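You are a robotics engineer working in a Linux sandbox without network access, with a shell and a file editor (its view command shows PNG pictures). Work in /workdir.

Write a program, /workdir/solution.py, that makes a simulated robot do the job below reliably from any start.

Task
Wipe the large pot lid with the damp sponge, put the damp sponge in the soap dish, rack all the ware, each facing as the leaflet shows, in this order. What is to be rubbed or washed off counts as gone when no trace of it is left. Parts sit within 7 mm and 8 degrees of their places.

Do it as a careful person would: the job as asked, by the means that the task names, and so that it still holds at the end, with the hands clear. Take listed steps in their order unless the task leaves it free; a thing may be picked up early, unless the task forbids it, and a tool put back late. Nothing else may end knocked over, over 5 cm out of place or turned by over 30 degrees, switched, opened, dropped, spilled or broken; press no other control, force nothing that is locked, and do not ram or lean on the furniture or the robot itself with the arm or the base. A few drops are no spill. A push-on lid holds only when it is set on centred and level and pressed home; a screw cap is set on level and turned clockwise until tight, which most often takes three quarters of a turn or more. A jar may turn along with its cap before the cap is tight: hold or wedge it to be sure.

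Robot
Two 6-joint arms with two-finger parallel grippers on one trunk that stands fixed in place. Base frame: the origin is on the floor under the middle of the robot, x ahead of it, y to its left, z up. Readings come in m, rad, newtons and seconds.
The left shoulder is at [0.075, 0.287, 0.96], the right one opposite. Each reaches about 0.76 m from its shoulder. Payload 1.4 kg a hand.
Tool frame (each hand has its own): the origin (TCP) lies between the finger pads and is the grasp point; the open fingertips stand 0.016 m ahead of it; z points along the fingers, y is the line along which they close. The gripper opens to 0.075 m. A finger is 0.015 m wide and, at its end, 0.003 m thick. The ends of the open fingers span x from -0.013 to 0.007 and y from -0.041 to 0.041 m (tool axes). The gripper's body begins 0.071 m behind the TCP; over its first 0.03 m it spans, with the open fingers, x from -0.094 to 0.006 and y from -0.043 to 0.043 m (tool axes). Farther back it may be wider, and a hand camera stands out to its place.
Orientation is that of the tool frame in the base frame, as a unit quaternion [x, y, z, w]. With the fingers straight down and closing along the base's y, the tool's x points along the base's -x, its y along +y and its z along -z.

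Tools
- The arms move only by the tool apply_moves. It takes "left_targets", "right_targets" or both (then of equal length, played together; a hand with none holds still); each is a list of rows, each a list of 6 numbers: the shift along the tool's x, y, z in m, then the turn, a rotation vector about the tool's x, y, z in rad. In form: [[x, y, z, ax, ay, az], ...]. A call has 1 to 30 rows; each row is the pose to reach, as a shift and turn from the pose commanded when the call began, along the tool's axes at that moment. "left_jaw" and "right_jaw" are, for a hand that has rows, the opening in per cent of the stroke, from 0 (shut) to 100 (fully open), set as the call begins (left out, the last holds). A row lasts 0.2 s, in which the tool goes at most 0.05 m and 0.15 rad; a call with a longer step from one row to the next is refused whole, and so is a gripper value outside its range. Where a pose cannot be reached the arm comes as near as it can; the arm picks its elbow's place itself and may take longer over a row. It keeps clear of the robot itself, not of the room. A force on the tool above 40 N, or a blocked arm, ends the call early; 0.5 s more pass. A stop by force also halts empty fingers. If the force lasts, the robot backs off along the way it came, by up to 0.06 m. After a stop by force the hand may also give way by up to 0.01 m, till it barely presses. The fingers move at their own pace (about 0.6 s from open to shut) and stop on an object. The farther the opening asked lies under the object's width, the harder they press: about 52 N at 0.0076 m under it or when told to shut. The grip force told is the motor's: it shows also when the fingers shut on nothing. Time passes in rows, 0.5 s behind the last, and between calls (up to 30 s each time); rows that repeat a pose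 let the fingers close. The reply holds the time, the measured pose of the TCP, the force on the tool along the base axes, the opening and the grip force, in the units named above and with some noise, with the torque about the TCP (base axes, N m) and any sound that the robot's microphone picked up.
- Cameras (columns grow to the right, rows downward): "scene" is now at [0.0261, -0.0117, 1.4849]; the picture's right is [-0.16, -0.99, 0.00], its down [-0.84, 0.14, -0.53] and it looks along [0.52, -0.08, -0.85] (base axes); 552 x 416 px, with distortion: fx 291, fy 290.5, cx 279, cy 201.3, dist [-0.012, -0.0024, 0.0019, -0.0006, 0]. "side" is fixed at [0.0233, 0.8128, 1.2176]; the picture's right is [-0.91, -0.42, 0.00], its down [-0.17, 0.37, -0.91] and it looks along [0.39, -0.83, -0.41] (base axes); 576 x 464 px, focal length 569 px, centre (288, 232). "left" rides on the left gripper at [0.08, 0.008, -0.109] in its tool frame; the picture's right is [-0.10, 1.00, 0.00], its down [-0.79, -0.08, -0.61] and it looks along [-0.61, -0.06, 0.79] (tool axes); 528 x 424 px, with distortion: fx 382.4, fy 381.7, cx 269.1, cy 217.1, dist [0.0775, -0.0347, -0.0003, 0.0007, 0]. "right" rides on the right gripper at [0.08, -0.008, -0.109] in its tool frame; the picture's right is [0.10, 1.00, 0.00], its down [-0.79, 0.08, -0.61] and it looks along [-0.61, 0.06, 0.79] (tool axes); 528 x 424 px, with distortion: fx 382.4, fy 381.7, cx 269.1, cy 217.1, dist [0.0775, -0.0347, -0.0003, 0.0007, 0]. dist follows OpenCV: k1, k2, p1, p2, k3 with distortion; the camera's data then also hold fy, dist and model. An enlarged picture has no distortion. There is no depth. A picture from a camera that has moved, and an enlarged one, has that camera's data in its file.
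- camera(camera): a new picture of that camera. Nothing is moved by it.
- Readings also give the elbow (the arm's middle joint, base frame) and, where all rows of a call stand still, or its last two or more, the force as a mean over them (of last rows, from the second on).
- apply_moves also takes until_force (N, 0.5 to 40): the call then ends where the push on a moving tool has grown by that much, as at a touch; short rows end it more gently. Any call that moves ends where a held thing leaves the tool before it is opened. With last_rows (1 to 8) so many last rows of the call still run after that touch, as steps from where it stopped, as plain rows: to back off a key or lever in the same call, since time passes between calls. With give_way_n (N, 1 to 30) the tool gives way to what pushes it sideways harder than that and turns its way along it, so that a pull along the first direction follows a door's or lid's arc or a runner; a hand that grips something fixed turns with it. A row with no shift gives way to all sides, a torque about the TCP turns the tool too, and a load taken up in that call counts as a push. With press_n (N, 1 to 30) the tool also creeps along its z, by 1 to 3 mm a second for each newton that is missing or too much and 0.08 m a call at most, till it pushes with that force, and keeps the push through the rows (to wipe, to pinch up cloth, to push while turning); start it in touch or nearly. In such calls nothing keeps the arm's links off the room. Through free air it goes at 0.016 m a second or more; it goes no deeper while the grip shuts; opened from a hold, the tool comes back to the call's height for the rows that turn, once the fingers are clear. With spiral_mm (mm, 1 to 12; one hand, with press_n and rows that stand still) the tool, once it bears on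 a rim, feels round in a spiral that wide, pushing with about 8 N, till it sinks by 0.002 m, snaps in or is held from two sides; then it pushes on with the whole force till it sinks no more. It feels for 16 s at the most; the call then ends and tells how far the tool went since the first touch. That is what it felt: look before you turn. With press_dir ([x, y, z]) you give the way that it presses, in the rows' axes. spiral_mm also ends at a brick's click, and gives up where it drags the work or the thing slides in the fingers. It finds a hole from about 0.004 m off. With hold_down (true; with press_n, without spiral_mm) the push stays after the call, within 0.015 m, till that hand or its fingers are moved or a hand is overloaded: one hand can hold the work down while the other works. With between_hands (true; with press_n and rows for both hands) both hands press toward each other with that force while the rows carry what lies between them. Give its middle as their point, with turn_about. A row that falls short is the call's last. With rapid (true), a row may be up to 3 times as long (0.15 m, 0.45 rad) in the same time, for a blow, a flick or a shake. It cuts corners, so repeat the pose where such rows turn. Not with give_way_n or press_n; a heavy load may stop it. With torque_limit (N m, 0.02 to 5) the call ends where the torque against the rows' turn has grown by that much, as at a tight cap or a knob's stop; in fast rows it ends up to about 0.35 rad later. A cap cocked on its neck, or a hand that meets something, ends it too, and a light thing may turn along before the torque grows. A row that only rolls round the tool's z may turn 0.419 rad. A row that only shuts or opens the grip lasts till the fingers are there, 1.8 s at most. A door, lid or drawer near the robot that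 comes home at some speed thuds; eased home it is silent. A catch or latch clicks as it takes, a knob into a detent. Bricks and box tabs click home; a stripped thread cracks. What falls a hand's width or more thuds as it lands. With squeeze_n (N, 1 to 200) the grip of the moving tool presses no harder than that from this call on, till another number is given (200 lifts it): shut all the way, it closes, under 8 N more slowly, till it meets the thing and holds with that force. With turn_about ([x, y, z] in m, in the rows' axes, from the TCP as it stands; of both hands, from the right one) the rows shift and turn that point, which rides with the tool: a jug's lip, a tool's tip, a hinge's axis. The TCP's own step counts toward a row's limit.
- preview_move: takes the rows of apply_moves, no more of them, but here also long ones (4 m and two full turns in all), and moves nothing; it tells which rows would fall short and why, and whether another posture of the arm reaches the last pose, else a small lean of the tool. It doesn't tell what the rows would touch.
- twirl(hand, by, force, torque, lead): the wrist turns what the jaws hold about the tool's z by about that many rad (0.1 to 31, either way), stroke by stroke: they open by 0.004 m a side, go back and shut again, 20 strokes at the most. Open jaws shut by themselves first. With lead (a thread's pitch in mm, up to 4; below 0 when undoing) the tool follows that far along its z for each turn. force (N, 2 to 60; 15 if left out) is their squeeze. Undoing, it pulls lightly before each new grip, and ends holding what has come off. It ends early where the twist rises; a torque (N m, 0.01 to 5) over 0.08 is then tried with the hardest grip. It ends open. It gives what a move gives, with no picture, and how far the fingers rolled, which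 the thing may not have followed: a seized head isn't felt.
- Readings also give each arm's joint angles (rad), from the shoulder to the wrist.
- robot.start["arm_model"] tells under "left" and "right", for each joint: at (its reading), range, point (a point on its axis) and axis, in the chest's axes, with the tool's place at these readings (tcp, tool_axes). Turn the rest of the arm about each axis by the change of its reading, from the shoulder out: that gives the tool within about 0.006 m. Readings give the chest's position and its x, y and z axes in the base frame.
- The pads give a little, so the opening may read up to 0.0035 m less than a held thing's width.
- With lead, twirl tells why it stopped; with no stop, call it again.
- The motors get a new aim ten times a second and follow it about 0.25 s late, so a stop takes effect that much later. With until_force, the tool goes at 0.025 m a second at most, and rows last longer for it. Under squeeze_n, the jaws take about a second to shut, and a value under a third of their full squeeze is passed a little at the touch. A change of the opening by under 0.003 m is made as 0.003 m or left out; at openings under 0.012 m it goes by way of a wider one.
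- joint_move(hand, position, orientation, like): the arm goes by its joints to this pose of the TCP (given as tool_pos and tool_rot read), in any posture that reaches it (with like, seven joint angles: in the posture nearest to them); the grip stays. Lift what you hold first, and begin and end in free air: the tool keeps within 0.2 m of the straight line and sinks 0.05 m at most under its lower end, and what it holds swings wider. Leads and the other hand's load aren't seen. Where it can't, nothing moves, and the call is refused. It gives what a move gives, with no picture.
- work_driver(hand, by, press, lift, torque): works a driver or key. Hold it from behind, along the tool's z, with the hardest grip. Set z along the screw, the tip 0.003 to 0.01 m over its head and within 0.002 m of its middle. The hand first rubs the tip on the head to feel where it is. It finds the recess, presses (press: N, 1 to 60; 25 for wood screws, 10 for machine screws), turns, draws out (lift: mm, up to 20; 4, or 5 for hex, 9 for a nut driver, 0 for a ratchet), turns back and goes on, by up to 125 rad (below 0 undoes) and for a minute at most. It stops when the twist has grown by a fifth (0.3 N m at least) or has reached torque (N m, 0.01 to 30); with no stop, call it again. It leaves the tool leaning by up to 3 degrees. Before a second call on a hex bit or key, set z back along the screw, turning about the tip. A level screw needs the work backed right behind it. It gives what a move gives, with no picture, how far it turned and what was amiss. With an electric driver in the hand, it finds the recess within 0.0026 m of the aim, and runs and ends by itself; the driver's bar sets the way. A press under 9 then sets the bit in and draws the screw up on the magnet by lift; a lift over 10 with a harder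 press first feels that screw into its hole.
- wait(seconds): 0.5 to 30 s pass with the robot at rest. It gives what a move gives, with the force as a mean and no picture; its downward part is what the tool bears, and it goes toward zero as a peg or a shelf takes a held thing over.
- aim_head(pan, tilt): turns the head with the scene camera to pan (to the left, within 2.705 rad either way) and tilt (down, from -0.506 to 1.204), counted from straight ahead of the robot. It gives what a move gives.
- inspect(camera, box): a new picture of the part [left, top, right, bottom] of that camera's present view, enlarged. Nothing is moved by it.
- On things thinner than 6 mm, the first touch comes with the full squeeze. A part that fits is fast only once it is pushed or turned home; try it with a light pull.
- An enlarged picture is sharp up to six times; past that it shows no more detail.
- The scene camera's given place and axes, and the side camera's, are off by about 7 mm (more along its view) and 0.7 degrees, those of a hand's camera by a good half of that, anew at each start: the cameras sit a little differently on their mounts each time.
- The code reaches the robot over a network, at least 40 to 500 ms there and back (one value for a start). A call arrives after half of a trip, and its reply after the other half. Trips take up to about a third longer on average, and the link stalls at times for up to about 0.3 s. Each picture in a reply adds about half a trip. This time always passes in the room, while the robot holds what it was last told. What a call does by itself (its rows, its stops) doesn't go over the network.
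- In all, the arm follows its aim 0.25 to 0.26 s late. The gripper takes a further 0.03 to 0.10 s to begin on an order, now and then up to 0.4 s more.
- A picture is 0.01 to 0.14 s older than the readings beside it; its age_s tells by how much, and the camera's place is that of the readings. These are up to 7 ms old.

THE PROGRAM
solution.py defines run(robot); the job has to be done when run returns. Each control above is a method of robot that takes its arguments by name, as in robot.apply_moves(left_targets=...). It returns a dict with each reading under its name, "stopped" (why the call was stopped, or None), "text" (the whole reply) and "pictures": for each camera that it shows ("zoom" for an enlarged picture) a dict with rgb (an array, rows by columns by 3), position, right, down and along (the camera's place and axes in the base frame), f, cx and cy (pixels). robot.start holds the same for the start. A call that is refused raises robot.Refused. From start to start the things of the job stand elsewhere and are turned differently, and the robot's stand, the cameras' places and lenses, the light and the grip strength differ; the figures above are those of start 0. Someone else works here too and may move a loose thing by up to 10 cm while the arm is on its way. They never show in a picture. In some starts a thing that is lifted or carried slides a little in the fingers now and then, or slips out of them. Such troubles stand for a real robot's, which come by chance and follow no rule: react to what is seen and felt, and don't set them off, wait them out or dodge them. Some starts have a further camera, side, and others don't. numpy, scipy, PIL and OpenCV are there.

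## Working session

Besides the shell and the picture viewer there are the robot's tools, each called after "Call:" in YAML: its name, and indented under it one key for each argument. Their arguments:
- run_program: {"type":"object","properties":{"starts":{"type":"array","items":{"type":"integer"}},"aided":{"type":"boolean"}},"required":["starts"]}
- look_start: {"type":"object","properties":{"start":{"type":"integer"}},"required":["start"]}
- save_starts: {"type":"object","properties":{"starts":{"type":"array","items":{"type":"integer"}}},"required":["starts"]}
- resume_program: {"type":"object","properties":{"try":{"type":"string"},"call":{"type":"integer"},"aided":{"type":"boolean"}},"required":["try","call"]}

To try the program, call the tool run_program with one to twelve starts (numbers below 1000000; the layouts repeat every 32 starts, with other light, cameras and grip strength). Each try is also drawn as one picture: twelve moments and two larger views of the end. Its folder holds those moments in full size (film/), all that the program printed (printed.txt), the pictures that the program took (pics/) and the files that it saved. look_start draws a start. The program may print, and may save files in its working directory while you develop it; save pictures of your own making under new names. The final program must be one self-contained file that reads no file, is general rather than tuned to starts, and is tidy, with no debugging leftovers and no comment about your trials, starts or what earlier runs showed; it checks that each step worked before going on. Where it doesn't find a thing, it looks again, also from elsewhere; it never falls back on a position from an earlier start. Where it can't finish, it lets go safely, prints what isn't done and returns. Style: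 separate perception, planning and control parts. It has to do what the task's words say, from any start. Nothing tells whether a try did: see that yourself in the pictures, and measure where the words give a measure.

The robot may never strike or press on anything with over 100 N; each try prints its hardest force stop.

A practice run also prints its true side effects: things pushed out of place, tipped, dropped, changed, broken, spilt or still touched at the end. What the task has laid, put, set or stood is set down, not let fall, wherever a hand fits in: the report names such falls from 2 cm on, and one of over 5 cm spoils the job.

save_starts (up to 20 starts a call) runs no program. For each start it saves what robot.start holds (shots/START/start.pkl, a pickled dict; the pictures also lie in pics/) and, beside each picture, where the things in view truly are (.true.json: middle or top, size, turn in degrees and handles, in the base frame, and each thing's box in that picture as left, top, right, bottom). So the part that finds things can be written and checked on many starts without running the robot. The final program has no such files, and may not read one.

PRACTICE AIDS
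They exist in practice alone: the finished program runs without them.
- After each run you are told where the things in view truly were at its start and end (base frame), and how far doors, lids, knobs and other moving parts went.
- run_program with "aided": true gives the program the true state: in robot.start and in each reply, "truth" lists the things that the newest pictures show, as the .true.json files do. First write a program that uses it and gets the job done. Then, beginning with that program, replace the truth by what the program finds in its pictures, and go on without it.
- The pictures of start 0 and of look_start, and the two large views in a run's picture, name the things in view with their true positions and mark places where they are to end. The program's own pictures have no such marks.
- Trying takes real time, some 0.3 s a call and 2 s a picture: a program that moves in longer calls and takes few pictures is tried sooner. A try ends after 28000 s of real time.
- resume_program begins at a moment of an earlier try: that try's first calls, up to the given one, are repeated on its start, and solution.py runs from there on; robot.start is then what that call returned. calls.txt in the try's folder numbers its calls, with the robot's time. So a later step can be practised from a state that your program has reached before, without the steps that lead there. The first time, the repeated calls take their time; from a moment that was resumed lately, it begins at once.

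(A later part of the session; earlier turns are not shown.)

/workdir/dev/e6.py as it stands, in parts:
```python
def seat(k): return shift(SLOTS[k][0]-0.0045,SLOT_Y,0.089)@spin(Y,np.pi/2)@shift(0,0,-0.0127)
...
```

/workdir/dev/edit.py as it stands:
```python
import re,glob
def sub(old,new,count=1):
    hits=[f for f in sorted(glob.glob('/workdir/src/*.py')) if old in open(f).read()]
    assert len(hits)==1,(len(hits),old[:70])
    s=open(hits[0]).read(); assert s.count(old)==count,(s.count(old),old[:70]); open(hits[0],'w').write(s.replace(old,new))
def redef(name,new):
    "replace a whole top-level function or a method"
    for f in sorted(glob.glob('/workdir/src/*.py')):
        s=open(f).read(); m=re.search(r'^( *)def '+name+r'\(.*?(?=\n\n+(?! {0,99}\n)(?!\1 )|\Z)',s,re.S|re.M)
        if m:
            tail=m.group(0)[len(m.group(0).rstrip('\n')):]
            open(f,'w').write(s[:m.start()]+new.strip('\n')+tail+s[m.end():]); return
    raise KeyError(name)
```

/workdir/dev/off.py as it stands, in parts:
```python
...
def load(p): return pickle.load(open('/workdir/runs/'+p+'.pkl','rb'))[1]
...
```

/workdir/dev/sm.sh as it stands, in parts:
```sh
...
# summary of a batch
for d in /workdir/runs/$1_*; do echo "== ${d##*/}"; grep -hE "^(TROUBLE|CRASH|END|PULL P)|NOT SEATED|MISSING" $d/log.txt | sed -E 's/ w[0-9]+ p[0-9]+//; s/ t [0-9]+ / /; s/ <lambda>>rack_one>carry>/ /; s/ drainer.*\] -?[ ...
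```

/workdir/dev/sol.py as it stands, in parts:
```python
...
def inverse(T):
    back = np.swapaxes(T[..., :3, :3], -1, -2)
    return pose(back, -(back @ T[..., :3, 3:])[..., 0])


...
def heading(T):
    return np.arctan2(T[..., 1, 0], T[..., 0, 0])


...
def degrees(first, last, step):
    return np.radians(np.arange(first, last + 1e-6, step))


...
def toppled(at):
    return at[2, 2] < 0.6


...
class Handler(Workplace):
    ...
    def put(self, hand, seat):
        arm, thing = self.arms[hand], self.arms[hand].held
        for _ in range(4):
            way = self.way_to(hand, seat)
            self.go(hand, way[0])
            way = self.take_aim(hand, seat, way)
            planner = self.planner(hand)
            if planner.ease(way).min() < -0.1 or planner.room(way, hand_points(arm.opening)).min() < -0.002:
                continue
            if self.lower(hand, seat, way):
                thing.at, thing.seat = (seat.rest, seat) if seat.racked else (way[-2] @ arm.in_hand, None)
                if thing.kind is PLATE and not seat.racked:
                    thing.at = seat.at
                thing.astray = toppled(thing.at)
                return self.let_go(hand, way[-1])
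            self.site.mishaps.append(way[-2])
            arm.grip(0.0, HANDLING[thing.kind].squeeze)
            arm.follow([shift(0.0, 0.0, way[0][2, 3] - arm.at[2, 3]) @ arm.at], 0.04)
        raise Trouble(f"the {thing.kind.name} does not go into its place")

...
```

```bash
cd /workdir && cat src/65_strategy.py
```

```text
# ======================================================================================
# Planning: which hand moves what, and in which order
# ======================================================================================

GOOD = 1.7  # the merit from which a plan is taken without looking further


class Site:
    """What is where on the table, and how the arms stand to it."""

    def __init__(self, base, calibrations):
        self.base, self.calibrations = base, calibrations
        self.drainer, self.middle, self.front = None, None, None  # its pose, its first place, the x of the table's edge
        self.things, self.seats, self.stain_seen, self.mishaps = [], [], False, []

    def loose(self, kind):
        return [thing for thing in self.things if thing.kind is kind and thing.seat is None]

    def the(self, kind):
        if not self.loose(kind):
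            raise Trouble(f"the {kind.name} is not in sight")
        return self.loose(kind)[0]

    def open_seats(self):
        return [seat for seat in self.seats if all(thing.seat is not seat for thing in self.things)]

    def racked_parts(self):
        return [part for thing in self.things if thing.seat for part in thing.parts]

    def move_drainer(self, at):
        moved, self.drainer = at @ inverse(self.drainer), at
        for seat in self.seats:
            seat.at, seat.rest = moved @ seat.at, moved @ seat.rest
        for thing in self.things:
            thing.at = thing.seat.rest if thing.seat else thing.at

    def obstacles(self, but=(), more=()):
        """The solids on the table, without some things and with others that are not there yet.

        What stands behind the drainer is left alone, and cups that could topple get a wide berth.
        """
        things = [thing for thing in self.things + list(more) if thing not in but]
        berths = [drum(thing.kind.radius + 0.002, 0.03, thing.kind.height + 0.005).moved(thing.at)
                  for thing in things if thing.kind in (TUMBLER, CADDY) and not thing.seat]
        return ([block((self.middle[0] + 0.17, 1.3), (-0.9, self.middle[1] + 0.2), (0.0, 0.3))] + [solid.moved(self.drainer) for solid in DRAINER_SOLIDS]
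                + berths + [solid for thing in things for solid in thing.solids])

    def planner(self, hand, but=(), more=()):
        if self.drainer is None:
            solids = [block((0.1, 1.2), (-1.0, 1.0), (-0.1, 0.1))]
        else:
            solids = [block((self.front - 0.02, 1.3), (-1.0, 1.0), (-0.1, -SKIM))] + self.obstacles(but, more)
        return Planner(self.calibrations[hand], robot_solids(self.base) + solids, self.mishaps)

    def free_spots(self, thing, step, but=(), more=()):
        """Poses on the table where a thing would stand clear, the nearest to it first."""
        (x, y, _), radius = self.middle, thing.kind.radius
        spots = corners(np.arange(self.front + 0.75 * radius, x + 0.1, step), y + np.arange(-0.52, 0.53, step), (0.0,))
        rings = np.vstack([circle(radius, 0.006, 24), circle(radius / 2, 0.006, 8)])
        spots = spots[clearance(spots[:, None] + rings, self.obstacles((thing, *but), more)) > 0.013]
        return pose(None, spots[np.argsort(norm(spots - thing.at[:3, 3]))])


@dataclass
class Move:
    """A hand, its grasp on a thing, how the thing then hangs in it (both in the thing's frame), and where it goes."""
    merit: float
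    hand: str
    thing: Thing
    grasp: np.ndarray
    hold: np.ndarray
    seat: Seat = None


def both(first, second):
    """The merit of two steps, mostly that of the worse."""
    return 0.6 * np.minimum(first, second) + 0.2 * (first + second)


def best_of(moves):
    return max((move for move in moves if move and move.merit > -np.inf), key=lambda move: move.merit, default=None)


def seat_on_table(kind, at):
    return Seat(kind, at, at[2, 3], kind.round)


def prospects(site, thing, places, seat, more=()):
    """For each pose at which a thing might lie, the best move that takes it from there to a seat, or None."""
    handling, spins, found = HANDLING[thing.kind], spins_of(thing.kind), [None] * len(places)
    if len(places) and toppled(places[0]):
        handling, spins = RIGHTING[thing.kind], spins[np.abs((places[0] @ spins)[:, 2, 1]) < 0.2]
    for hand in HANDS:
        planner = site.planner(hand, (thing,), more)
        for grasp, hold, cost in zip(handling.grasps, handling.holds, handling.costs):
            turns = spins[(planner.ease(places[:, None] @ spins @ grasp) > 0).any(0)]
            seating = ways_to_seat(planner, seat, turns @ hold)[0] if len(turns) else np.zeros(0)
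            turns, seating = turns[seating > -np.inf], seating[seating > -np.inf]
            if len(turns):
                scores = both(merits(planner, ways_to_take(places[:, None] @ turns @ grasp), handling.jaw), seating) - cost
                found = [best_of([old, Move(row.max(), hand, thing, turns[row.argmax()] @ grasp, turns[row.argmax()] @ hold, seat)])
                         for old, row in zip(found, scores)]
    return found


def direct_move(site, thing, seat):
    return prospects(site, thing, thing.at[None], seat)[0]


def plan_moves(site, things, seat):
    """The moves that bring one of these things to a seat: one, or two by way of a free spot; none if there is no way."""
    direct = best_of(direct_move(site, thing, seat) for thing in things)
    plans = [[direct]] if direct else []
    for thing in things:
        if plans and worth(plans[-1]) > GOOD:
            break
        places = site.free_spots(thing, 0.04)
        if not thing.kind.round:
            places = (places[:, None] @ spin(Z, degrees(0, 135, 45))).reshape(-1, 4, 4)
        if toppled(thing.at):
            places = (places[:60:4, None] @ on_side(thing.kind, degrees(0, 330, 30))).reshape(-1, 4, 4)
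        ahead = [(move, at) for move, at in zip(prospects(site, thing, places, seat), places) if move]
        for second, at in sorted(ahead, key=lambda found: -found[0].merit)[:16:2]:
            first = direct_move(site, thing, seat_on_table(thing.kind, at))
            if first:
                plans = sorted(plans + [[first, second]], key=worth)
                if first.merit > min(second.merit, 2.0):
                    break
    return max(plans, key=worth, default=[])


def worth(moves):
    return min(move.merit for move in moves) - 0.4 * (len(moves) - 1)


def righting_moves(site, stray):
    """The moves that stand a thing that has gone astray on a free spot; a toppled cup may first have to be laid otherwise."""
    seats, direct = [seat_on_table(stray.kind, spot) for spot in site.free_spots(stray, 0.07)[:24]], None
    for seat in seats:
        direct = best_of([direct, direct_move(site, stray, seat)])
        if direct and direct.merit > GOOD:
            return [direct]
    plans = [moves for seat in seats[:12:3] if toppled(stray.at) and (moves := plan_moves(site, [stray], seat))]
    return max(plans + [[direct]] * bool(direct), key=worth, default=[])


def access(site, seat, more=()):
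    """How well any hand can get at a seat, from -2 (not at all) up to GOOD."""
    handling, best = HANDLING[seat.kind], -2.0
    for hand in HANDS:
        planner = site.planner(hand, more=more)
        for k in np.argsort(handling.costs):
            best = max(best, ways_to_seat(planner, seat, handling.holds[k:k + 1])[0][0] - handling.costs[k])
            if best > GOOD:
                return GOOD
    return best


def next_moves(site, seats):
    """The moves for the first of these seats that can be filled well, and without barring the way to another.

    What has gone astray is first stood on the table.
    """
    plans, strays = [], [thing for thing in site.things if thing.astray and any(seat.kind is thing.kind for seat in seats)]
    for thing in strays:
        if moves := righting_moves(site, thing):
            plans.append((worth(moves), moves))
            if worth(moves) > 1.0:
                return moves
    for seat in seats:
        moves = plan_moves(site, [thing for thing in site.loose(seat.kind) if not thing.astray], seat)
        if moves:
            filled = [Thing(seat.kind, seat.rest, seat)]
            harms = [access(site, other) - after for other in seats if other is not seat
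                     for after in [access(site, other, filled)] if after < GOOD]
            if worth(moves) > GOOD and max(harms, default=0.0) < 0.25:
                return moves
            plans.append((worth(moves) - 3 * max(harms, default=0.0), moves))
    return max(plans, key=lambda plan: plan[0], default=(0.0, []))[1]


# ----- drawing the drainer nearer

@dataclass
class Pull:
    """The fingers hook the drainer's front wire at `y` and draw it till its middle has slid by `slide`; it turns as it goes."""
    y: float
    slide: float

    @property
    def effect(self):
        return shift(-self.slide, 0.0, 0.0) @ spin(Z, self.slide * self.y / 0.026)


def plan_pull(site):
    """The pull, if any, that brings all seats well within reach; the drainer's middle stays within 38 mm of its place."""
    floor = corners(np.linspace(-TRAY_X, TRAY_X, 20), np.linspace(-TRAY_Y, TRAY_Y, 32), (0.006,))
    others, most = [solid for thing in site.things for solid in thing.solids], 0.038 - norm(site.drainer[:3, 3] - site.middle)

    def merit(pull):
        trial = copy(site)
        trial.drainer, trial.things = site.drainer @ pull.effect, []
        if pull.slide and clearance(carried(trial.drainer, floor), others) < 0.008:
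            return -np.inf
        filled = [Thing(seat.kind, seat.rest, seat) for seat in seats_in(trial.drainer)]
        return sum(access(trial, thing.seat, filled[:min(k, len(SLOTS))]) - GOOD for k, thing in enumerate(filled)) - 6 * pull.slide

    as_it_is = merit(Pull(0.0, 0.0))
    pulls = [Pull(y, slide) for y in (0.065, SLOT_Y) for slide in np.arange(most, 0.005, -0.007) if as_it_is < -0.3]
    best, pull = max(((merit(pull), pull) for pull in pulls), key=lambda found: found[0], default=(as_it_is, None))
    return pull if best > as_it_is + 0.2 else None


def way_to_pull(site, pull):
    """The hand for a pull and its poses: above, behind the wire, drawn back, and above again."""
    leans, wire = np.repeat(degrees(0, 30, 6), 2), shift(SLOTS[-1][1], pull.y, WIRE_Z)
    hooked = wire @ tool_pose((0.01, 0.0, 0.0), 0.0, leans, np.resize([np.pi / 2, -np.pi / 2], len(leans)))
    drawn = gap(pull.effect @ wire, wire)[0] - 0.008
    ways = site.drainer @ shift([0.0, 0.0, drawn, drawn], 0.0, 0.0) @ hooked[:, None] @ shift(0.0, 0.0, [-0.06, 0.002, 0.002, -0.06])
    scores = np.array([merits(site.planner(hand), ways[:, [0, 3]], 0.0) + 3 * np.minimum(site.planner(hand).ease(ways).min(-1), 0.2)
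                       for hand in HANDS]) - 2 * leans
    side, best = np.unravel_index(scores.argmax(), scores.shape)
    if scores.max() < 0.5:
        raise Trouble("no hand gets at the drainer to draw it nearer")
    return HANDS[side], ways[best]


# ----- wiping

WIPE_ARC, WIPE_SWING, WIPE_SLOPE = np.radians(20), np.radians(23), np.radians(14)


@dataclass
class WipePlan:
    """Where the lid is to lie, with x toward the wiping hand; how that holds the sponge, and the other the knob."""
    merit: float
    wiper: str
    holder: str
    at: np.ndarray
    hold: np.ndarray
    knob_grasp: np.ndarray

    def stroke(self, angles, height):
        return shift(0.0, 0.0, height) @ self.at @ sponge_on_dome(angles, WIPE_SLOPE) @ self.hold

    def aside(self, distance):
        """Where the wiping hand waits."""
        return self.stroke(0.0, 0.06) @ shift(0.0, 0.0, -distance)

    def on_knob(self, angles):
        return self.at @ spin(Z, angles) @ self.knob_grasp


def wipe_plan(site, wiper, holder, hold, places, costs):
    """The best plan to wipe the lid at one of these poses with this hold on the sponge, or None."""
    moved = site.loose(LARGE_LID) + site.loose(SPONGE)
    wiping, holding = site.planner(wiper, moved), site.planner(holder, moved)
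    grasps, swings = spin(Z, degrees(150, 210, 15)) @ BY_KNOB.grasps[1], np.array([-WIPE_SWING, 0.0, WIPE_SWING])
    local = WipePlan(0.0, wiper, holder, np.eye(4), hold, grasps[:, None])
    strokes = np.concatenate([local.stroke(np.array([-WIPE_ARC, 0.0, WIPE_ARC]), 0.0), [local.aside(0.04)]])
    ways = places[:, None, None] @ np.concatenate([ways_to_take(grasps)[:, :-2], local.on_knob(swings)], 1)
    near = (wiping.ease(places[:, None] @ strokes).min(-1) > 0) & (holding.ease(ways).min(-1).max(-1) > 0)
    held = merits(holding, ways[near], BY_KNOB.jaw) - [0.3, 0.1, 0.0, 0.1, 0.3]
    scores = both(merits(wiping, places[near, None] @ strokes, 0.04), held.max(-1, initial=-np.inf)) - costs[near]
    for k in np.argsort(-scores)[:np.isfinite(scores).sum()]:
        plan = WipePlan(scores[k], wiper, holder, places[near][k], hold, grasps[held[k].argmax()])
        other = [solid for q in holding.calibration.joints(plan.on_knob(swings))[0] for solid in arm_solids(holding.calibration, q, 0.046)]
        if Planner(wiping.calibration, other).room(plan.at @ strokes, hand_points(0.04)).min() > 0.018:
            return plan
    return None


def covers(at, sponge):
    """Whether the large lid, laid at this pose, would come too near the sponge."""
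    return clearance(carried(at, np.vstack([circle(r, 0.006) for r in (0.04, LARGE_LID.radius)])), sponge.solids) < 0.01


def plan_wipe(site):
    """Where and how to wipe; it costs merit if the lid has to be moved for it, or the sponge."""
    lid, sponge = site.the(LARGE_LID), site.the(SPONGE)
    spots = np.concatenate([[shift(*lid.at[:2, 3], 0.0)], site.free_spots(lid, 0.02, (sponge,))])
    costs, headings = 0.3 * (np.arange(len(spots)) > 0) + 0.6 * covers(spots, sponge), spin(Z, degrees(0, 345, 15))
    places, costs = (spots[:, None] @ headings).reshape(-1, 4, 4), np.repeat(costs, len(headings))
    holds = HANDLING[SPONGE].grasps[[5, 6, 4]]
    plan = best_of(wipe_plan(site, wiper, holder, hold, places, costs + 0.4 * k)
                   for wiper, holder in (HANDS, HANDS[::-1]) for k, hold in enumerate(holds))
    if plan is None:
        raise Trouble("there is no room for both hands at the lid")
    return plan


def move_aside(site, sponge, plan):
    """A move that takes the sponge out of the lid's way, to where it can be taken again."""
    lid, moves = Thing(LARGE_LID, plan.at), []
    for spot in site.free_spots(sponge, 0.03, more=(lid,))[:24]:
        for at in spot @ spin(Z, degrees(0, 135, 45)):
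            onward = prospects(site, sponge, at[None], seat_on_dome(lid, heading(plan.at)), (lid,))[0]
            move = onward and direct_move(site, sponge, seat_on_table(SPONGE, at))
            if move:
                moves.append(replace(move, merit=both(move.merit, onward.merit)))
        if moves and best_of(moves).merit > 2.0:
            break
    return best_of(moves)


def grip_for_wiping(site, sponge, plan):
    """The move by which the wiping hand takes the sponge, where it lies, in its hold for wiping; or None."""
    grasps = spins_of(SPONGE) @ plan.hold
    scores = merits(site.planner(plan.wiper, (sponge,)), ways_to_take(sponge.at @ grasps), STROKE)
    return best_of(Move(score, plan.wiper, sponge, grasp, grasp) for score, grasp in zip(scores, grasps))
```

```bash
cd /workdir/dev && python3 - <<'P'
from edit import *
sub("thing.astray = toppled(thing.at)","thing.astray = not seat.racked and toppled(thing.at)")
P
cd /workdir; for s in 44 36; do echo == $s; grep -vE "^ +(at|sighted|hover|in|out|lifted) |SAVED" runs/040_start$s/log.txt | sed -E 's/ w[0-9]+ p[0-9]+//; s/ drainer.*\] -?[0-9.]+//' | cut -c1-130 | grep -v "fit" | head -$([ $s = 44 ] && echo 16 || echo 60); done
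```

```text
== 44
survey seated 14  d001 t 7 c20
MOVE left sponge [440.6 174.4  -0. ] to [415.6  -0.6   2. ] merit 1.83 lean 0 t 120 c55
  shut sponge open 39.0 F [-0.7 -0.3  1.6] miss [ 0.8 -0.6 -1.3  2.5 -7.9 -2.1] [] t 135 c66
DROP sponge 10 20 [426.8  83.8  56.9]
TROUBLE dropped t 141 c70 put_sponge_away>carry>put>go>dropping
  STRAY sponge 0.84 plain 0.85 [431.4 103.3   0.7] [-3.  -1.6 99.9] t 150 c92
survey seated 14  d005 t 150 c92
TROUBLE a thing cannot be brought to its place t 150 c92 put_sponge_away>carry
survey seated 14  d007 t 159 c112
TROUBLE a thing cannot be brought to its place t 159 c112 put_sponge_away>carry
survey seated 14  d009 t 166 c132
TROUBLE a thing cannot be brought to its place t 166 c132 put_sponge_away>carry
survey seated 14  d011 t 174 c152
END ['putting the sponge in the soap dish', 'racking a large lid', 'racking a small lid', 'racking a plate', 'racking a plate', 'r
== 36
survey seated 14  d001 t 10 c19
MOVE right sponge [370.5  28.4   0. ] to [ 336.4 -103.1    2. ] merit 1.84 lean 0 t 140 c58
  shut sponge open 38.6 F [0.1 0.  2.2] miss [ 1.1  2.  -0.6  9.6 -4.2  2.4] [] t 161 c71
DROP sponge 2 8 [360.3 -33.9  60.4]
TROUBLE dropped t 166 c75 put_sponge_away>carry>put>go>dropping
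  STRAY sponge 0.85 plain 0.78 [366.8  -6.5  11.7] [-1.  22.5 97.4] t 177 c94
survey seated 14  d005 t 177 c94
MOVE left sponge [366.8  -6.5  11.7] to [ 337.  -103.3    2. ] merit 1.79 lean 0 t 177 c94
  shut sponge open 36.6 F [1.  0.5 2.2] miss [  1.4  -3.    0.2 -11.7  -7.2   1.8] [] t 209 c105
survey seated 14  d008 t 234 c132
PULL None t 234 c132
PULL None t 234 c132
PULL None t 234 c132
PULL None t 234 c132
MOVE left large lid [394.2 186.1   0. ] to [703.2 -44.5 104. ] merit 2.96 lean 39 t 234 c132
  shut large lid open 29.6 F [0.4 0.3 0.4] miss [ 0.7 -0.3 -0.9 -0.5 -0.2 -4.1] [] t 259 c142
DROP large lid 10 33 [497.9  96.6 137.2]
TROUBLE dropped t 267 c147 <lambda>>rack_one>carry>put>go>dropping
  STRAY large lid 0.76  [473.8 117.6  28.4] [-5.2 33.  94.3] t 277 c166
survey seated 14  d013 t 277 c166
MOVE left large lid [473.8 117.6  28.4] to [405.2 155.7   0. ] merit 3.00 lean 35 t 277 c166
  shut large lid open 29.1 F [-0.1  0.  -1.1] miss [-1.7  0.1  0.1  4.2 10.5  2.3] [] t 307 c180
survey seated 14  d017 t 331 c207
MOVE left large lid [406.9 156.5   0. ] to [703.2 -44.5 104. ] merit 2.96 lean 39 t 331 c207
  shut large lid open 29.4 F [ 0.5 -1.2  1.1] miss [-0.3 -0.4 -0.4 -5.7  7.2 -1.7] [] t 359 c222
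   sighted
survey seated 14  d022 t 395 c254
MOVE left small lid [638.3 173.1   0. ] to [642.2 -43.9  89. ] merit 2.25 lean 39 t 395 c254
  shut small lid open 29.0 F [-0.7  0.   0. ] miss [-0.2  0.6 -0.7  0.4 -1.7  3.8] [] t 420 c268
  call 273 apply_moves t 429.2 None ['heard: thud']
DROP small lid 20 27 [638.6 -12.8 229. ]
TROUBLE dropped t 429 c273 <lambda>>rack_one>carry>put>go>dropping
  STRAY small lid 0.31  [571.8 -74.2  64.5] [ -0.4  -1.  100. ] t 439 c292
survey seated 13 MISSING d027 t 439 c292
survey seated 13 MISSING d028 t 452 c294
survey seated 13 MISSING d029 t 455 c296
survey seated 13 MISSING d030 t 459 c298
survey seated 13 MISSING d031 t 469 c301
survey seated 13 MISSING d032 t 472 c303
survey seated 13 MISSING d033 t 476 c305
MOVE right tumbler [ 322.4 -350.7   -0. ] to [ 581.2 -185.2   15.3] merit 2.94 lean 20 t 479 c306
  shut tumbler open 51.4 F [-0.6 -0.1 -0.6] miss [ 1.2 -1.  -1.  -6.4 -4.4 -1.5] [] t 497 c315
DROP tumbler 2 16 [ 397.9 -340.    88. ]
TROUBLE dropped t 502 c319 <lambda>>rack_one>carry>put>go>dropping
  call 323 apply_moves t 503.3 None ['heard: thud, thud']
  STRAY small lid 0.28  [512.7 -11.   65.4] [ 5.  -4.8 99.8] t 511 c338
  STRAY tumbler 0.54  [516.4  50.   94.3] [  9.8 -99.3  -6. ] t 511 c338
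survey seated 13 MISSING d041 t 511 c338
MOVE right tumbler [516.4  50.   94.3] to [503.4 155.7   0. ] merit 2.00 lean 60 t 511 c338
TROUBLE the tumbler is not where it was t 534 c340 <lambda>>rack_one>carry>take>grasp>look_closely
  STRAY small lid 0.29  [576.2 -72.9  65. ] [-3.8 -3.7 99.9] t 545 c359
  STRAY tumbler 0.55  [516.2  50.   94.4] [  9.7 -99.4  -5.9] t 545 c359
survey seated 13 MISSING d048 t 545 c359
MOVE right tumbler [516.2  50.   94.4] to [433.4 155.7   0. ] merit 2.48 lean 40 t 545 c359
TROUBLE the tumbler is not where it was t 569 c362 <lambda>>rack_one>carry>take>grasp>look_closely
  STRAY small lid 0.27  [576.2 -72.4  65.1] [-4.7 -4.9 99.8] t 582 c382
  STRAY tumbler 0.56  [516.4  50.   94.3] [  9.8 -99.3  -5.9] t 582 c382
survey seated 13 MISSING d055 t 582 c382
MOVE right tumbler [516.4  50.   94.3] to [433.4 155.7   0. ] merit 1.99 lean 40 t 582 c382
TROUBLE the tumbler is not where it was t 606 c385 <lambda>>rack_one>carry>take>grasp>look_closely
```

```bash
cd /workdir && python3 - <<'P'
import cv2,numpy as np
a=cv2.imread('runs/040_start44/d005_survey.jpg');b=cv2.imread('runs/040_start36/d041_survey.jpg')
print(a.shape,b.shape)
w=min(a.shape[1],b.shape[1])
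cv2.imwrite('pics/m.png',np.vstack([a[100:,250:w-250],b[100:,250:w-250]]))
P
grep -E "fit" runs/040_start36/log.txt | grep tumbler | head -5 | cut -c1-120; cat src/60_grasps.py
```

```text
(803, 1588, 3) (793, 1595, 3)
   fit ying tumbler 0.76 [ 2.1  1.1 -1.   0.1 -1.  -0. ] d034
   fit ying tumbler 0.70 [ 1.5  1.6 -0.5 -5.2 -9.3 -0. ] d035
   fit ated tumbler 0.18 [  0.2   0.1   0.8 -27.4  -4.7  -1.2] d038
   fit ated tumbler 0.09 [ -2.2   1.6  -2.7   8.2 -27.3   2. ] d039
   fit ated tumbler 0.11 [  0.5   0.2  -0.1  -9.8 -20.6  -0.7] d040
# ======================================================================================
# Planning: grasps and the ways into the seats
# ======================================================================================

LOOK_BACK, NEAR_BACK, ENTRY_BACK, LOOK_HEIGHT, LIFT = 0.11, 0.04, 0.022, 0.105, 0.06


@dataclass
class Handling:
    """How a kind of thing is taken; grasps and holds are tool poses in the thing's frame."""
    grasps: np.ndarray  # as the fingers shut
    holds: np.ndarray  # once the thing hangs in them
    costs: np.ndarray
    jaw: float  # the opening on the way in
    widths: tuple  # the openings that tell that it is held
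    release: float  # the opening that lets it go, at least
    squeeze: float
    bite: float = 0.0  # the least opening at which the first touch is deep enough


def from_above(height, leans, best, *rest):
    """Grasps that pinch a thing's axis at this height, with the hand leaning by these degrees."""
    grasps = tool_pose(height * Z, 0.0, np.radians(leans)) @ shift(0.0, 0.0, -0.006)
    return Handling(grasps, grasps, np.abs(np.array(leans) - best) / 90, *rest)


def by_flange():
    """A plate is pinched by its flange from the side; as it is lifted it lines up with the fingers."""
    tips, rolls = shift(0.0, 0.0, -FINGER_TIP), np.tile([-np.pi / 2, np.pi / 2], 3)
    slopes = np.repeat(np.radians([27, 30, 33]), 2)
    return Handling(tool_pose((-0.0585, 0.0, 0.0117), 0.0, np.pi / 2 - slopes, rolls) @ tips,
                    tool_pose((-0.0615, 0.0, FLANGE_Z), 0.0, np.pi / 2, rolls) @ tips,
                    np.repeat([0.0, 0.35, 1.0], 2), 0.017, (0.0008, 0.009), 0.012, 50.0, 0.005)


LEANS = range(-20, 61, 10)
BY_KNOB = from_above(0.031, (-39, -35, -30, -25, 0, 20, 35, 45, 52, 58), -35, 0.06, (0.024, 0.034), 0.046, 50.0)
HANDLING = {SPONGE: from_above(0.02, range(-20, 41, 10), 0, STROKE, (0.015, 0.06), 0.064, 10.0),
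            LARGE_LID: BY_KNOB, SMALL_LID: BY_KNOB, PLATE: by_flange(),
            TUMBLER: from_above(0.064, LEANS, 15, STROKE, (0.043, 0.06), 0.062, 15.0),
            BOWL: from_above(0.021, LEANS, 15, STROKE, (0.052, 0.067), 0.069, 15.0),
            CADDY: from_above(0.072, LEANS, 15, STROKE, (0.047, 0.06), 0.066, 40.0)}


def from_all_round(cup, near_top, near_foot):
    """Grasps for a cup that has fallen over."""
    leans = np.array([*range(-70, 71, 10), *range(90, 271, 15)])
    grasps = tool_pose(np.outer(np.where(leans < 90, near_top, near_foot), Z), 0.0, np.radians(leans)) @ shift(0.0, 0.0, -0.004)
    return replace(HANDLING[cup], grasps=grasps, holds=grasps, costs=np.zeros(len(leans)))


RIGHTING = {TUMBLER: from_all_round(TUMBLER, 0.058, 0.03), BOWL: from_all_round(BOWL, 0.02, 0.015), CADDY: from_all_round(CADDY, 0.064, 0.03)}


def spins_of(kind):
    """The turns about its own axis that leave a thing as it is."""
    return spin(Z, degrees(0, 355, 7.5 if kind.round else 180))


def ways_to_take(grasps):
    """For each grasp the tool poses from which to look, halfway, near, about to close in, at the thing, half lifted and lifted.

    Fingers that stand one above the other close in along the table.
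    """
    back, along = grasps @ shift(0.0, 0.0, -LOOK_BACK), grasps[..., :3, 2]
    lowest = carried(back, hand_points(0.03))[..., 2].min(-1)
    look, near = shift(0.0, 0.0, np.maximum(LOOK_HEIGHT - lowest, 0.0)) @ back, grasps @ shift(0.0, 0.0, -NEAR_BACK)
    entry = pose(None, -ENTRY_BACK * np.where(np.abs(grasps[..., 2:3, 1]) > 0.5, along * [1, 1, 0], along)) @ grasps
    return np.stack([look, (look + near) / 2, near, entry, grasps, shift(0.0, 0.0, LIFT / 2) @ grasps, shift(0.0, 0.0, LIFT) @ grasps], -3)


def ways_to_stand(seat, holds):
    """Tool poses (hovering, lined up, seated, withdrawn) that stand a held thing on a seat, and their costs."""
    seated, above = seat.at @ holds[:, None], seat.ridge - seat.at[2, 3]
    ways = [shift(0.0, 0.0, above + 0.04) @ seated, shift(0.0, 0.0, above + 0.015) @ seated, seated, seated @ shift(0.0, 0.0, -0.06)]
    return np.stack(ways, 2), 0.0


def ways_to_lay(seat, holds):
    """The same for a plate on the table: the hand slopes, so the far edge comes down first and the plate turns in the fingers."""
    tips = holds @ shift(0.0, 0.0, FINGER_TIP)
    tilts, axes = np.radians(28) + np.arcsin(tips[:, 2, 2]), np.cross(Z, tips[:, :3, 2])
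    seated = seat.at @ nudged(tips, np.c_[0 * axes, axes * (tilts / norm(axes))[:, None]]) @ shift(0.0, 0.0, -FINGER_TIP)
    touching = shift(0.0, 0.0, -carried(seated @ inverse(holds), np.vstack(PLATE.parts))[..., 2].min(-1)) @ seated
    withdrawn = pose(None, -0.03 * seated[:, :3, 2] * [1.0, 1.0, 0.2]) @ seated
    return np.stack([shift(0.0, 0.0, 0.04) @ touching, shift(0.0, 0.0, 0.015) @ touching, touching, seated, withdrawn], 1)[:, None], 0.0


def ways_to_ring(seat, holds):
    """The same for the cutlery cup: tipped toward the hand, it dips the low edge of its foot into the ring and slides home.

    Where the reach is short, it goes all the way down tipped, and rights itself.
    """
    outward = (holds[:, None, :3, 2] - holds[:, None, :3, 0]) * [1, 1, 0]
    outward, last = outward / norm(outward)[..., None], degrees(0, 12, 6)

    def tipped(angles, out, up):
        rise = np.outer(up + seat.kind.radius * np.sin(angles), Z)
        return seat.at @ pose(matrix(np.cross(outward, Z) * angles[:, None]), out * outward + rise) @ holds[:, None]

    first, above, seated = np.full(len(last), np.radians(13)), seat.ridge - seat.at[2, 3], tipped(last, 0.0, 0.0)
    ways = [tipped(first, 0.005, above + 0.04), tipped(first, 0.005, above + 0.012), tipped(first, 0.005, above - 0.008),
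            tipped(first, -0.008, above - 0.011), tipped((first + last) / 2, -0.004, above - 0.02), seated, seated @ shift(0.0, 0.0, -0.06)]
    return np.stack(ways, 2), 6 * last


def ways_to_slot(seat, holds):
    """The same for a lid or plate: its rim dips between the wires, moves up to the rear one and goes down.

    Where the reach is short, it leans; a plate then goes as deep as the slot lets it, and for the rest turns in the fingers.
    """
    flange = seat.at @ shift(0.0, 0.0, FLANGE_Z if seat.kind is PLATE else 0.0)
    rear, foot = flange[:3, 2] * (1 if seat.kind is PLATE else -1), pose(None, flange[:3, 3] - seat.kind.radius * Z)
    leans, axis, depth = degrees(3, 21 if seat.kind is PLATE else 9, 3), np.cross(rear, Z), WIRE_Z - foot[2, 3]
    play = np.minimum(leans, np.radians(6 if seat.kind is PLATE else 9))

    def leaning(angles, down=depth, across=0.0):
        return (pose(None, np.multiply.outer(depth - down, Z) + across * rear) @ foot @ spin(axis, angles) @ inverse(foot)
                @ seat.at @ holds[:, None])

    seated = nudged(leaning(play) @ PINCH, np.outer(leans - play, np.r_[0, 0, 0, axis])) @ inverse(PINCH)
    free = np.clip(0.005 / np.tan(leans), 0.017, depth - 0.008)
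    ways = [leaning(leans, down, -0.006) for down in (-0.046, -0.016, 0.01)]
    ways += [leaning(leans, np.minimum(free, 0.022)), leaning(leans, free), seated, seated @ shift(0.0, 0.0, -0.05)]
    return np.stack(ways, 2), 2 * (leans - leans[0]) + 3 * (leans - play)


def merits(planner, ways, opening):
    """How good each way is, up to 3, by reach, clearance and past failures; minus infinity where it cannot be gone."""
    ease, body, ample = planner.ease(ways).min(-1), hand_points(opening), 0.018
    room = np.where(ease > 0, ample, 0.0)
    for stretch in (ways[..., -3:, :, :], ways[..., :-3, :, :]):
        if stretch[room > 0.002].size:
            room[room > 0.002] = np.minimum(room[room > 0.002], planner.room(stretch[room > 0.002], body, ample).min(-1))
    failures = sum((norm(((ways - T) * [0.04, 0.04, 0.04, 1.0]).reshape(ways.shape[:-2] + (16,))) < 0.012).any(-1) for T in planner.mishaps)
    return np.where(room > 0.002, np.minimum(ease / 0.3, 1.0) + 2 * room / ample - 0.6 * failures, -np.inf)


def ways_to_seat(planner, seat, holds):
    """For each hold, the merit and the tool poses of the best way to bring the thing to its seat."""
    if seat.any_way_round:
        scores, ways = ways_to_seat(planner, replace(seat, any_way_round=False), spins_of(seat.kind) @ holds[0])
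        return np.full(len(holds), scores.max()), [ways[scores.argmax()]] * len(holds)
    plain = ways_to_lay if seat.kind is PLATE else ways_to_stand
    ways, costs = {WIRE_Z: ways_to_slot, RING_TOP: ways_to_ring}.get(seat.ridge, plain)(seat, holds)
    scores = merits(planner, ways, HANDLING[seat.kind].release) - costs
    return scores.max(1), ways[np.arange(len(holds)), scores.argmax(1)]
```

View /workdir/pics/m.png

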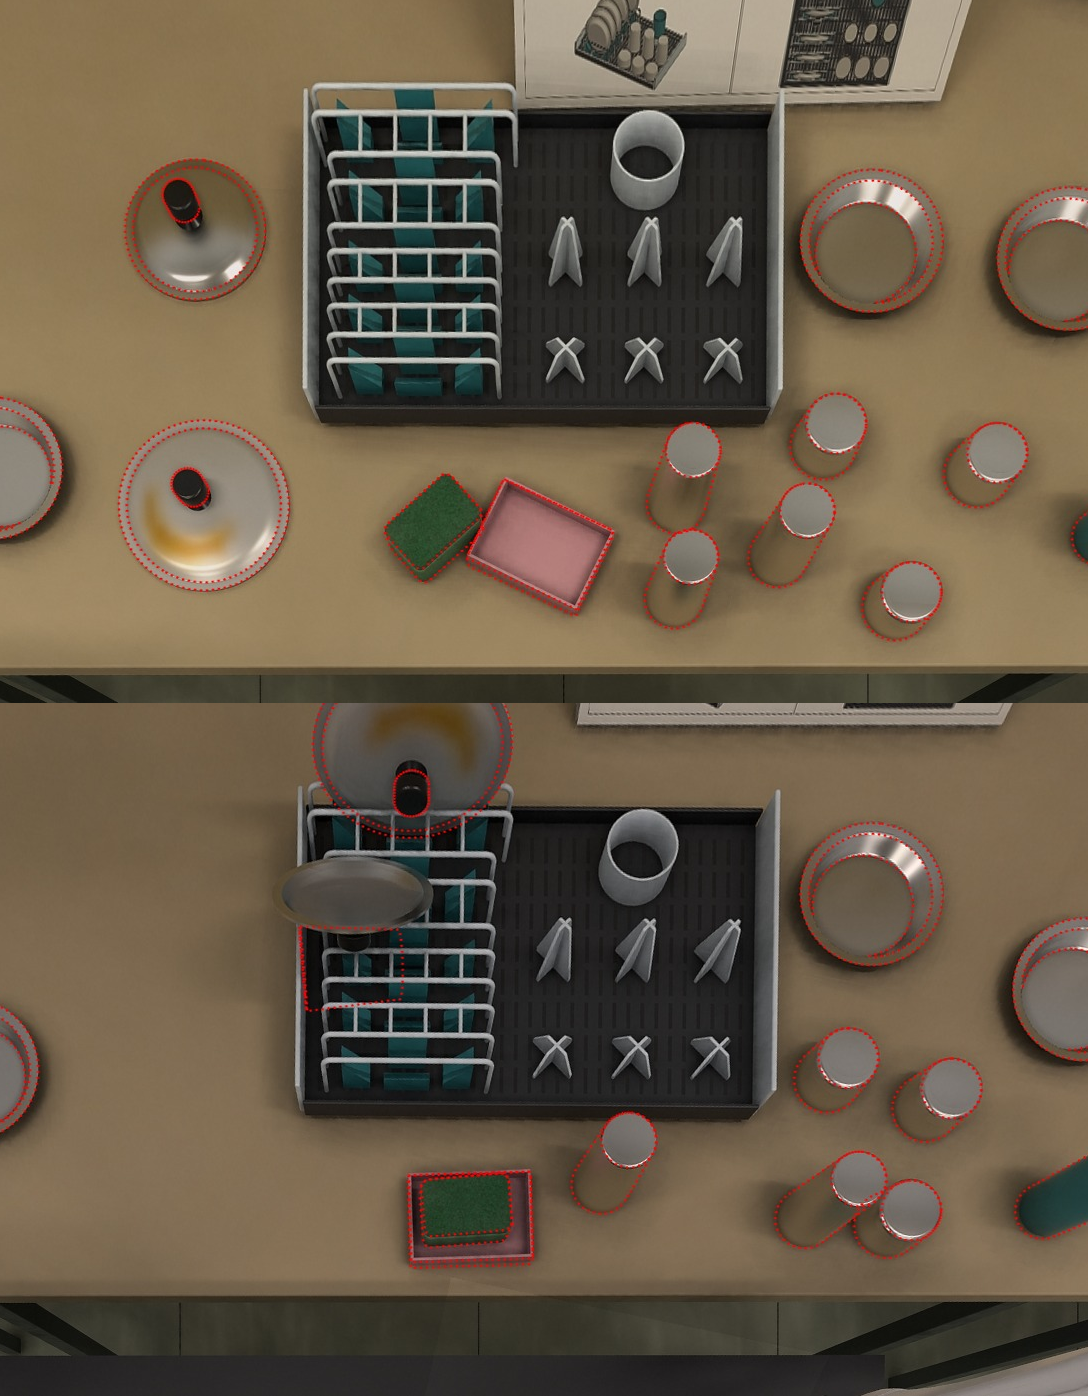

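```bash
cd /workdir && sed -n 60,215p src/10_models.py; cat dev/t39.py
```

```text
    """A sort of thing; its frame is on the table under its middle, as it lies at the start.

    solids: its bulk.  parts: convex bodies that give its outline.  lines: closed edges
    that show within the outline from above.  tint: the name of its colour, at the height `height`.
    """
    name: str
    count: int
    radius: float
    height: float
    tint: str
    solids: list
    parts: list
    lines: list
    round: bool = True


def turned(*profile):
    return np.vstack([circle(radius, z, 48) for radius, z in profile])


def oblong(x, y, z, corner):
    ring = circle(corner, z, 16)
    return ring + np.sign(circle(1.0, 0.0, 16) @ matrix(0.01 * Z).T) * [x / 2 - corner, y / 2 - corner, 0.0]


def lid_kind(name, radius):
    solids = [drum(radius, 0.0, 0.003), drum(radius - 0.015, 0.0, 0.01), drum(radius * 0.55, 0.0, 0.015),
              drum(KNOB_RADIUS, 0.0, KNOB_TOP)]
    parts = [turned((radius, 0.0012)), turned((radius - 0.008, 0.0012), (0.55 * radius, 0.011), (0.015, 0.0155)),
             turned((KNOB_RADIUS, KNOB_LOW), (KNOB_RADIUS, KNOB_TOP))]
    return Kind(name, 1, radius, KNOB_TOP, "black", solids, parts, [turned((radius - 0.008, 0.0012))])


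def cup_kind(name, count, foot, top, height, tint):
    solids = [drum(foot, 0.0, height / 2), drum((foot + 2 * top) / 3, 0.0, height)]
    return Kind(name, count, max(foot, top), height, tint, solids, [turned((foot, 0.0), (top, height))],
                [turned((top, height)), turned((foot, 0.0))])


def box_kind(name, size, corner, tint, hollow=False):
    x, y, z = size
    solids = [block((-x / 2, x / 2), (-y / 2, y / 2), (0.0, DISH_FLOOR if hollow else z))]
    for s in (-1, 1) if hollow else ():
        solids += [block((s * x / 2, s * (x / 2 - 0.002)), (-y / 2, y / 2), (0.0, z)),
                   block((-x / 2, x / 2), (s * y / 2, s * (y / 2 - 0.002)), (0.0, z))]
    return Kind(name, 1, np.hypot(x, y) / 2, z, tint, solids,
                [np.vstack([oblong(x, y, 0.0, corner), oblong(x, y, z, corner)])], [oblong(x, y, z, corner)], False)


LARGE_LID, SMALL_LID = lid_kind("large lid", 0.085), lid_kind("small lid", 0.07)
PLATE = Kind("plate", 3, PLATE_RADIUS, PLATE_HEIGHT, "any",
             [drum(0.055, 0.0, PLATE_HEIGHT), drum(PLATE_RADIUS, 0.01, PLATE_HEIGHT)],
             [turned((PLATE_RADIUS, 0.0147), (0.061, 0.0125)), turned((0.0505, 0.0), (0.061, 0.0125))],
             [turned((0.0607, 0.0131)), turned((0.0503, 0.0013))])
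TUMBLER = cup_kind("tumbler", 3, 0.0293, 0.0243, 0.084, "steel")
BOWL = cup_kind("bowl", 3, 0.0327, 0.0285, 0.0343, "steel")
CADDY = cup_kind("cutlery cup", 1, 0.0275, 0.0285, 0.09, "teal")
SPONGE = box_kind("sponge", SPONGE_SIZE, 0.009, "green")
DISH = box_kind("soap dish", DISH_SIZE, 0.001, "pink or green", hollow=True)
CUPS = (TUMBLER, BOWL, CADDY)
KINDS = (SPONGE, DISH, LARGE_LID, SMALL_LID, PLATE) + CUPS


def on_side(cup, headings):
    """Poses of a cup that lies on the table with its middle over the origin and its top toward these headings."""
    top, foot = (line[0, 0] for line in cup.lines)
    return spin(Z, headings) @ shift(-cup.height / 2, 0.0, 0.0) @ spin(Y, np.pi / 2 + (foot - top) / cup.height) @ shift(-foot, 0.0, 0.0)


def toppled(at):
    return at[2, 2] < 0.6


@dataclass(eq=False)
class Thing:
    """A thing and its pose in the world; `seat` is the place in the drainer that it has been put in, perhaps askew.

    It is astray if it has fallen over, or onto something.
    """
    kind: Kind
    at: np.ndarray
    seat: "Seat" = None
    askew: bool = False
    astray: bool = False

    @property
    def solids(self):
        return [solid.moved(self.at) for solid in self.kind.solids]

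    @property
    def parts(self):
        return [carried(self.at, part) for part in self.kind.parts]


def missing_from(things):
    """The kind of each thing of the job that is not among these."""
    return [kind for kind in KINDS for _ in range(kind.count - sum(thing.kind is kind for thing in things))]


@dataclass(eq=False)
class Seat:
    """A pose that a thing is to take; `ridge` is the height of what surrounds it or goes into it there.

    host: the loose thing that bears it there.  rest: in the drainer, the pose that it settles in when let go.
    """
    kind: Kind
    at: np.ndarray
    ridge: float = 0.0
    any_way_round: bool = True
    host: Thing = None
    rest: np.ndarray = None

    @property
    def racked(self):
        return self.rest is not None


def seats_in(drainer):
    """Where the leaflet wants the ware, in its order.  Lids and plates sink against the front wires of their slots."""
    places = []
    for kind, (rear, _, _) in zip((LARGE_LID, SMALL_LID, PLATE, PLATE, PLATE), SLOTS):
        foot = shift(rear - 0.0045, SLOT_Y, 0.019)
        upright = shift(0.0, 0.0, kind.radius) @ (spin(Y, np.pi / 2) @ shift(0.0, 0.0, -FLANGE_Z) if kind is PLATE else spin(-Y, np.pi / 2))
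        places.append((kind, foot @ upright, WIRE_Z, foot @ shift(0.002, 0.0, -0.0015) @ spin(-Y, np.radians(6)) @ upright))
    for kind, (x, _, _, top) in ((TUMBLER, TALL_PEG), (BOWL, SHORT_PEG)):
        places += [(kind, shift(x, y, TRAY_FLOOR), top, shift(x, y, TRAY_FLOOR)) for y in PEG_YS]
    places.append((CADDY, shift(*RING_AT, TRAY_FLOOR), RING_TOP, shift(*RING_AT, TRAY_FLOOR)))
    return [Seat(kind, drainer @ at, ridge, rest=drainer @ rest) for kind, at, ridge, rest in places]


def seat_in_dish(dish):
    return Seat(SPONGE, dish.at @ shift(0.0, 0.0, DISH_FLOOR), dish.kind.height, host=dish)


def lies_in(sponge, dish):
    outline_ = carried(inverse(dish.at) @ sponge.at, sponge.kind.lines[0])
    return bool((np.abs(outline_[:, :2]) < np.array(DISH_SIZE[:2]) / 2).all())


def sponge_on_dome(angles, slope):
    """Poses of the sponge, in the large lid's frame, that lie on the dome with one end toward the knob."""
    return (shift(0.0, 0.0, DOME_TOP - DOME_RADIUS) @ spin(Z, angles) @ spin(Y, slope)
            @ shift(0.064 - DOME_RADIUS * slope, 0.0, DOME_RADIUS) @ spin(Z, np.pi))


def seat_on_dome(lid, facing):
    """The sponge at rest on the large lid and the table, on the side of the heading `facing`."""
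    return Seat(SPONGE, pose(None, lid.at[:3, 3]) @ sponge_on_dome(facing, np.radians(10)), KNOB_TOP, host=lid)


STROKE, FINGER_TIP, PINCH = 0.075, 0.016, shift(0.0, 0.0, 0.012)
FINGER_SECTIONS = ((0.016, -0.006, 0.003), (0.008, -0.012, 0.0042), (0.0, -0.018, 0.0055), (-0.016, -0.031, 0.008),
                   (-0.026, -0.05, 0.013), (-0.036, -0.068, 0.018), (-0.048, -0.095, 0.022),
                   (-0.06, -0.095, 0.024), (-0.072, -0.095, 0.024))  # z, x of the slanted edge, thickness


import glob,re,collections,numpy as np
D=collections.defaultdict(list)
for f in sorted(glob.glob('/workdir/runs/%s_*/log.txt'%__import__("sys").argv[1])):
    last=None;rack=False
    for l in open(f):
        if l.startswith('  hover'): rack=False
        if l.startswith('   sighted'): rack=True
        m=re.match(r"  in (.*?) open.*F \[(.*?)\] miss \[(.*?)\] \['(.*?)'\]",l)
        if m: last=(m[1],float(m[3].split()[2]),float(m[4]),float(m[2].split()[2]))
        if l.startswith('  out') and last: D[last[0],rack].append(last[1:]);last=None
for k in sorted(D):
    a=np.array(D[k]);print(k,len(a),'z',np.sort(a[:,0])[[0,len(a)//2]],np.sort(a[:,0])[-5:],'left',np.sort(a[:,1])[-4:])
```

```bash
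cd /workdir/dev && export OMP_NUM_THREADS=1 && cat > t45.py <<'P'
from off import *
for d in sorted(sum((glob.glob('/workdir/runs/%s_*'%b) for b in sys.argv[1:]),[])):
    fs=sorted(glob.glob(d+'/d*_survey.pkl'));s=pickle.load(open(fs[-1],'rb'));T={n:a for n,a,_ in s['things']}
    if 'sponge' in T and 'soap dish' in T:
        r=inverse(T['soap dish'])@T['sponge'];print(os.path.basename(d),r[:3,3]*1000,'%.0f'%((np.degrees(heading(r))+90)%180-90),'dish yaw %.0f'%np.degrees(heading(T['soap dish'])))
P
python3 t45.py 039 040
```

```text
039_start33 [0.83 3.35 0.  ] 4 dish yaw -89
039_start38 [-2.35  4.32  0.01] 1 dish yaw -77
039_start44 [ 8.93 -1.65  0.01] 4 dish yaw 64
039_start47 [-10.06   6.53   0.01] -0 dish yaw -90
039_start48 [-4.92  5.77 -0.  ] 0 dish yaw -91
039_start49 [-3.72  6.28  0.  ] -0 dish yaw -90
039_start53 [-8.2   5.69  0.01] -0 dish yaw -90
039_start54 [ 4.89 -6.75  0.  ] 0 dish yaw 72
039_start55 [-0.29 -1.23 -0.  ] 1 dish yaw -1
039_start58 [-2.98  7.2   0.  ] 2 dish yaw -84
039_start61 [ 1.85 -4.2  -0.  ] -0 dish yaw 86
039_start62 [ 2.94 -1.98  0.  ] 1 dish yaw 1
040_start34 [-12.91   7.08   0.01] 1 dish yaw -89
040_start36 [-5.13  6.78  0.  ] 4 dish yaw -88
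040_start39 [-135.18   27.05   -0.02] -10 dish yaw -89
040_start41 [ 0.05 -5.48  0.  ] 2 dish yaw 86
040_start44 [99.85 30.31 -0.  ] 68 dish yaw 64
040_start48 [-5.38  5.6   0.01] -0 dish yaw -90
040_start51 [ 0.16 -5.64  0.01] 2 dish yaw 80
040_start53 [-8.75  4.94 -0.  ] 0 dish yaw -90
```

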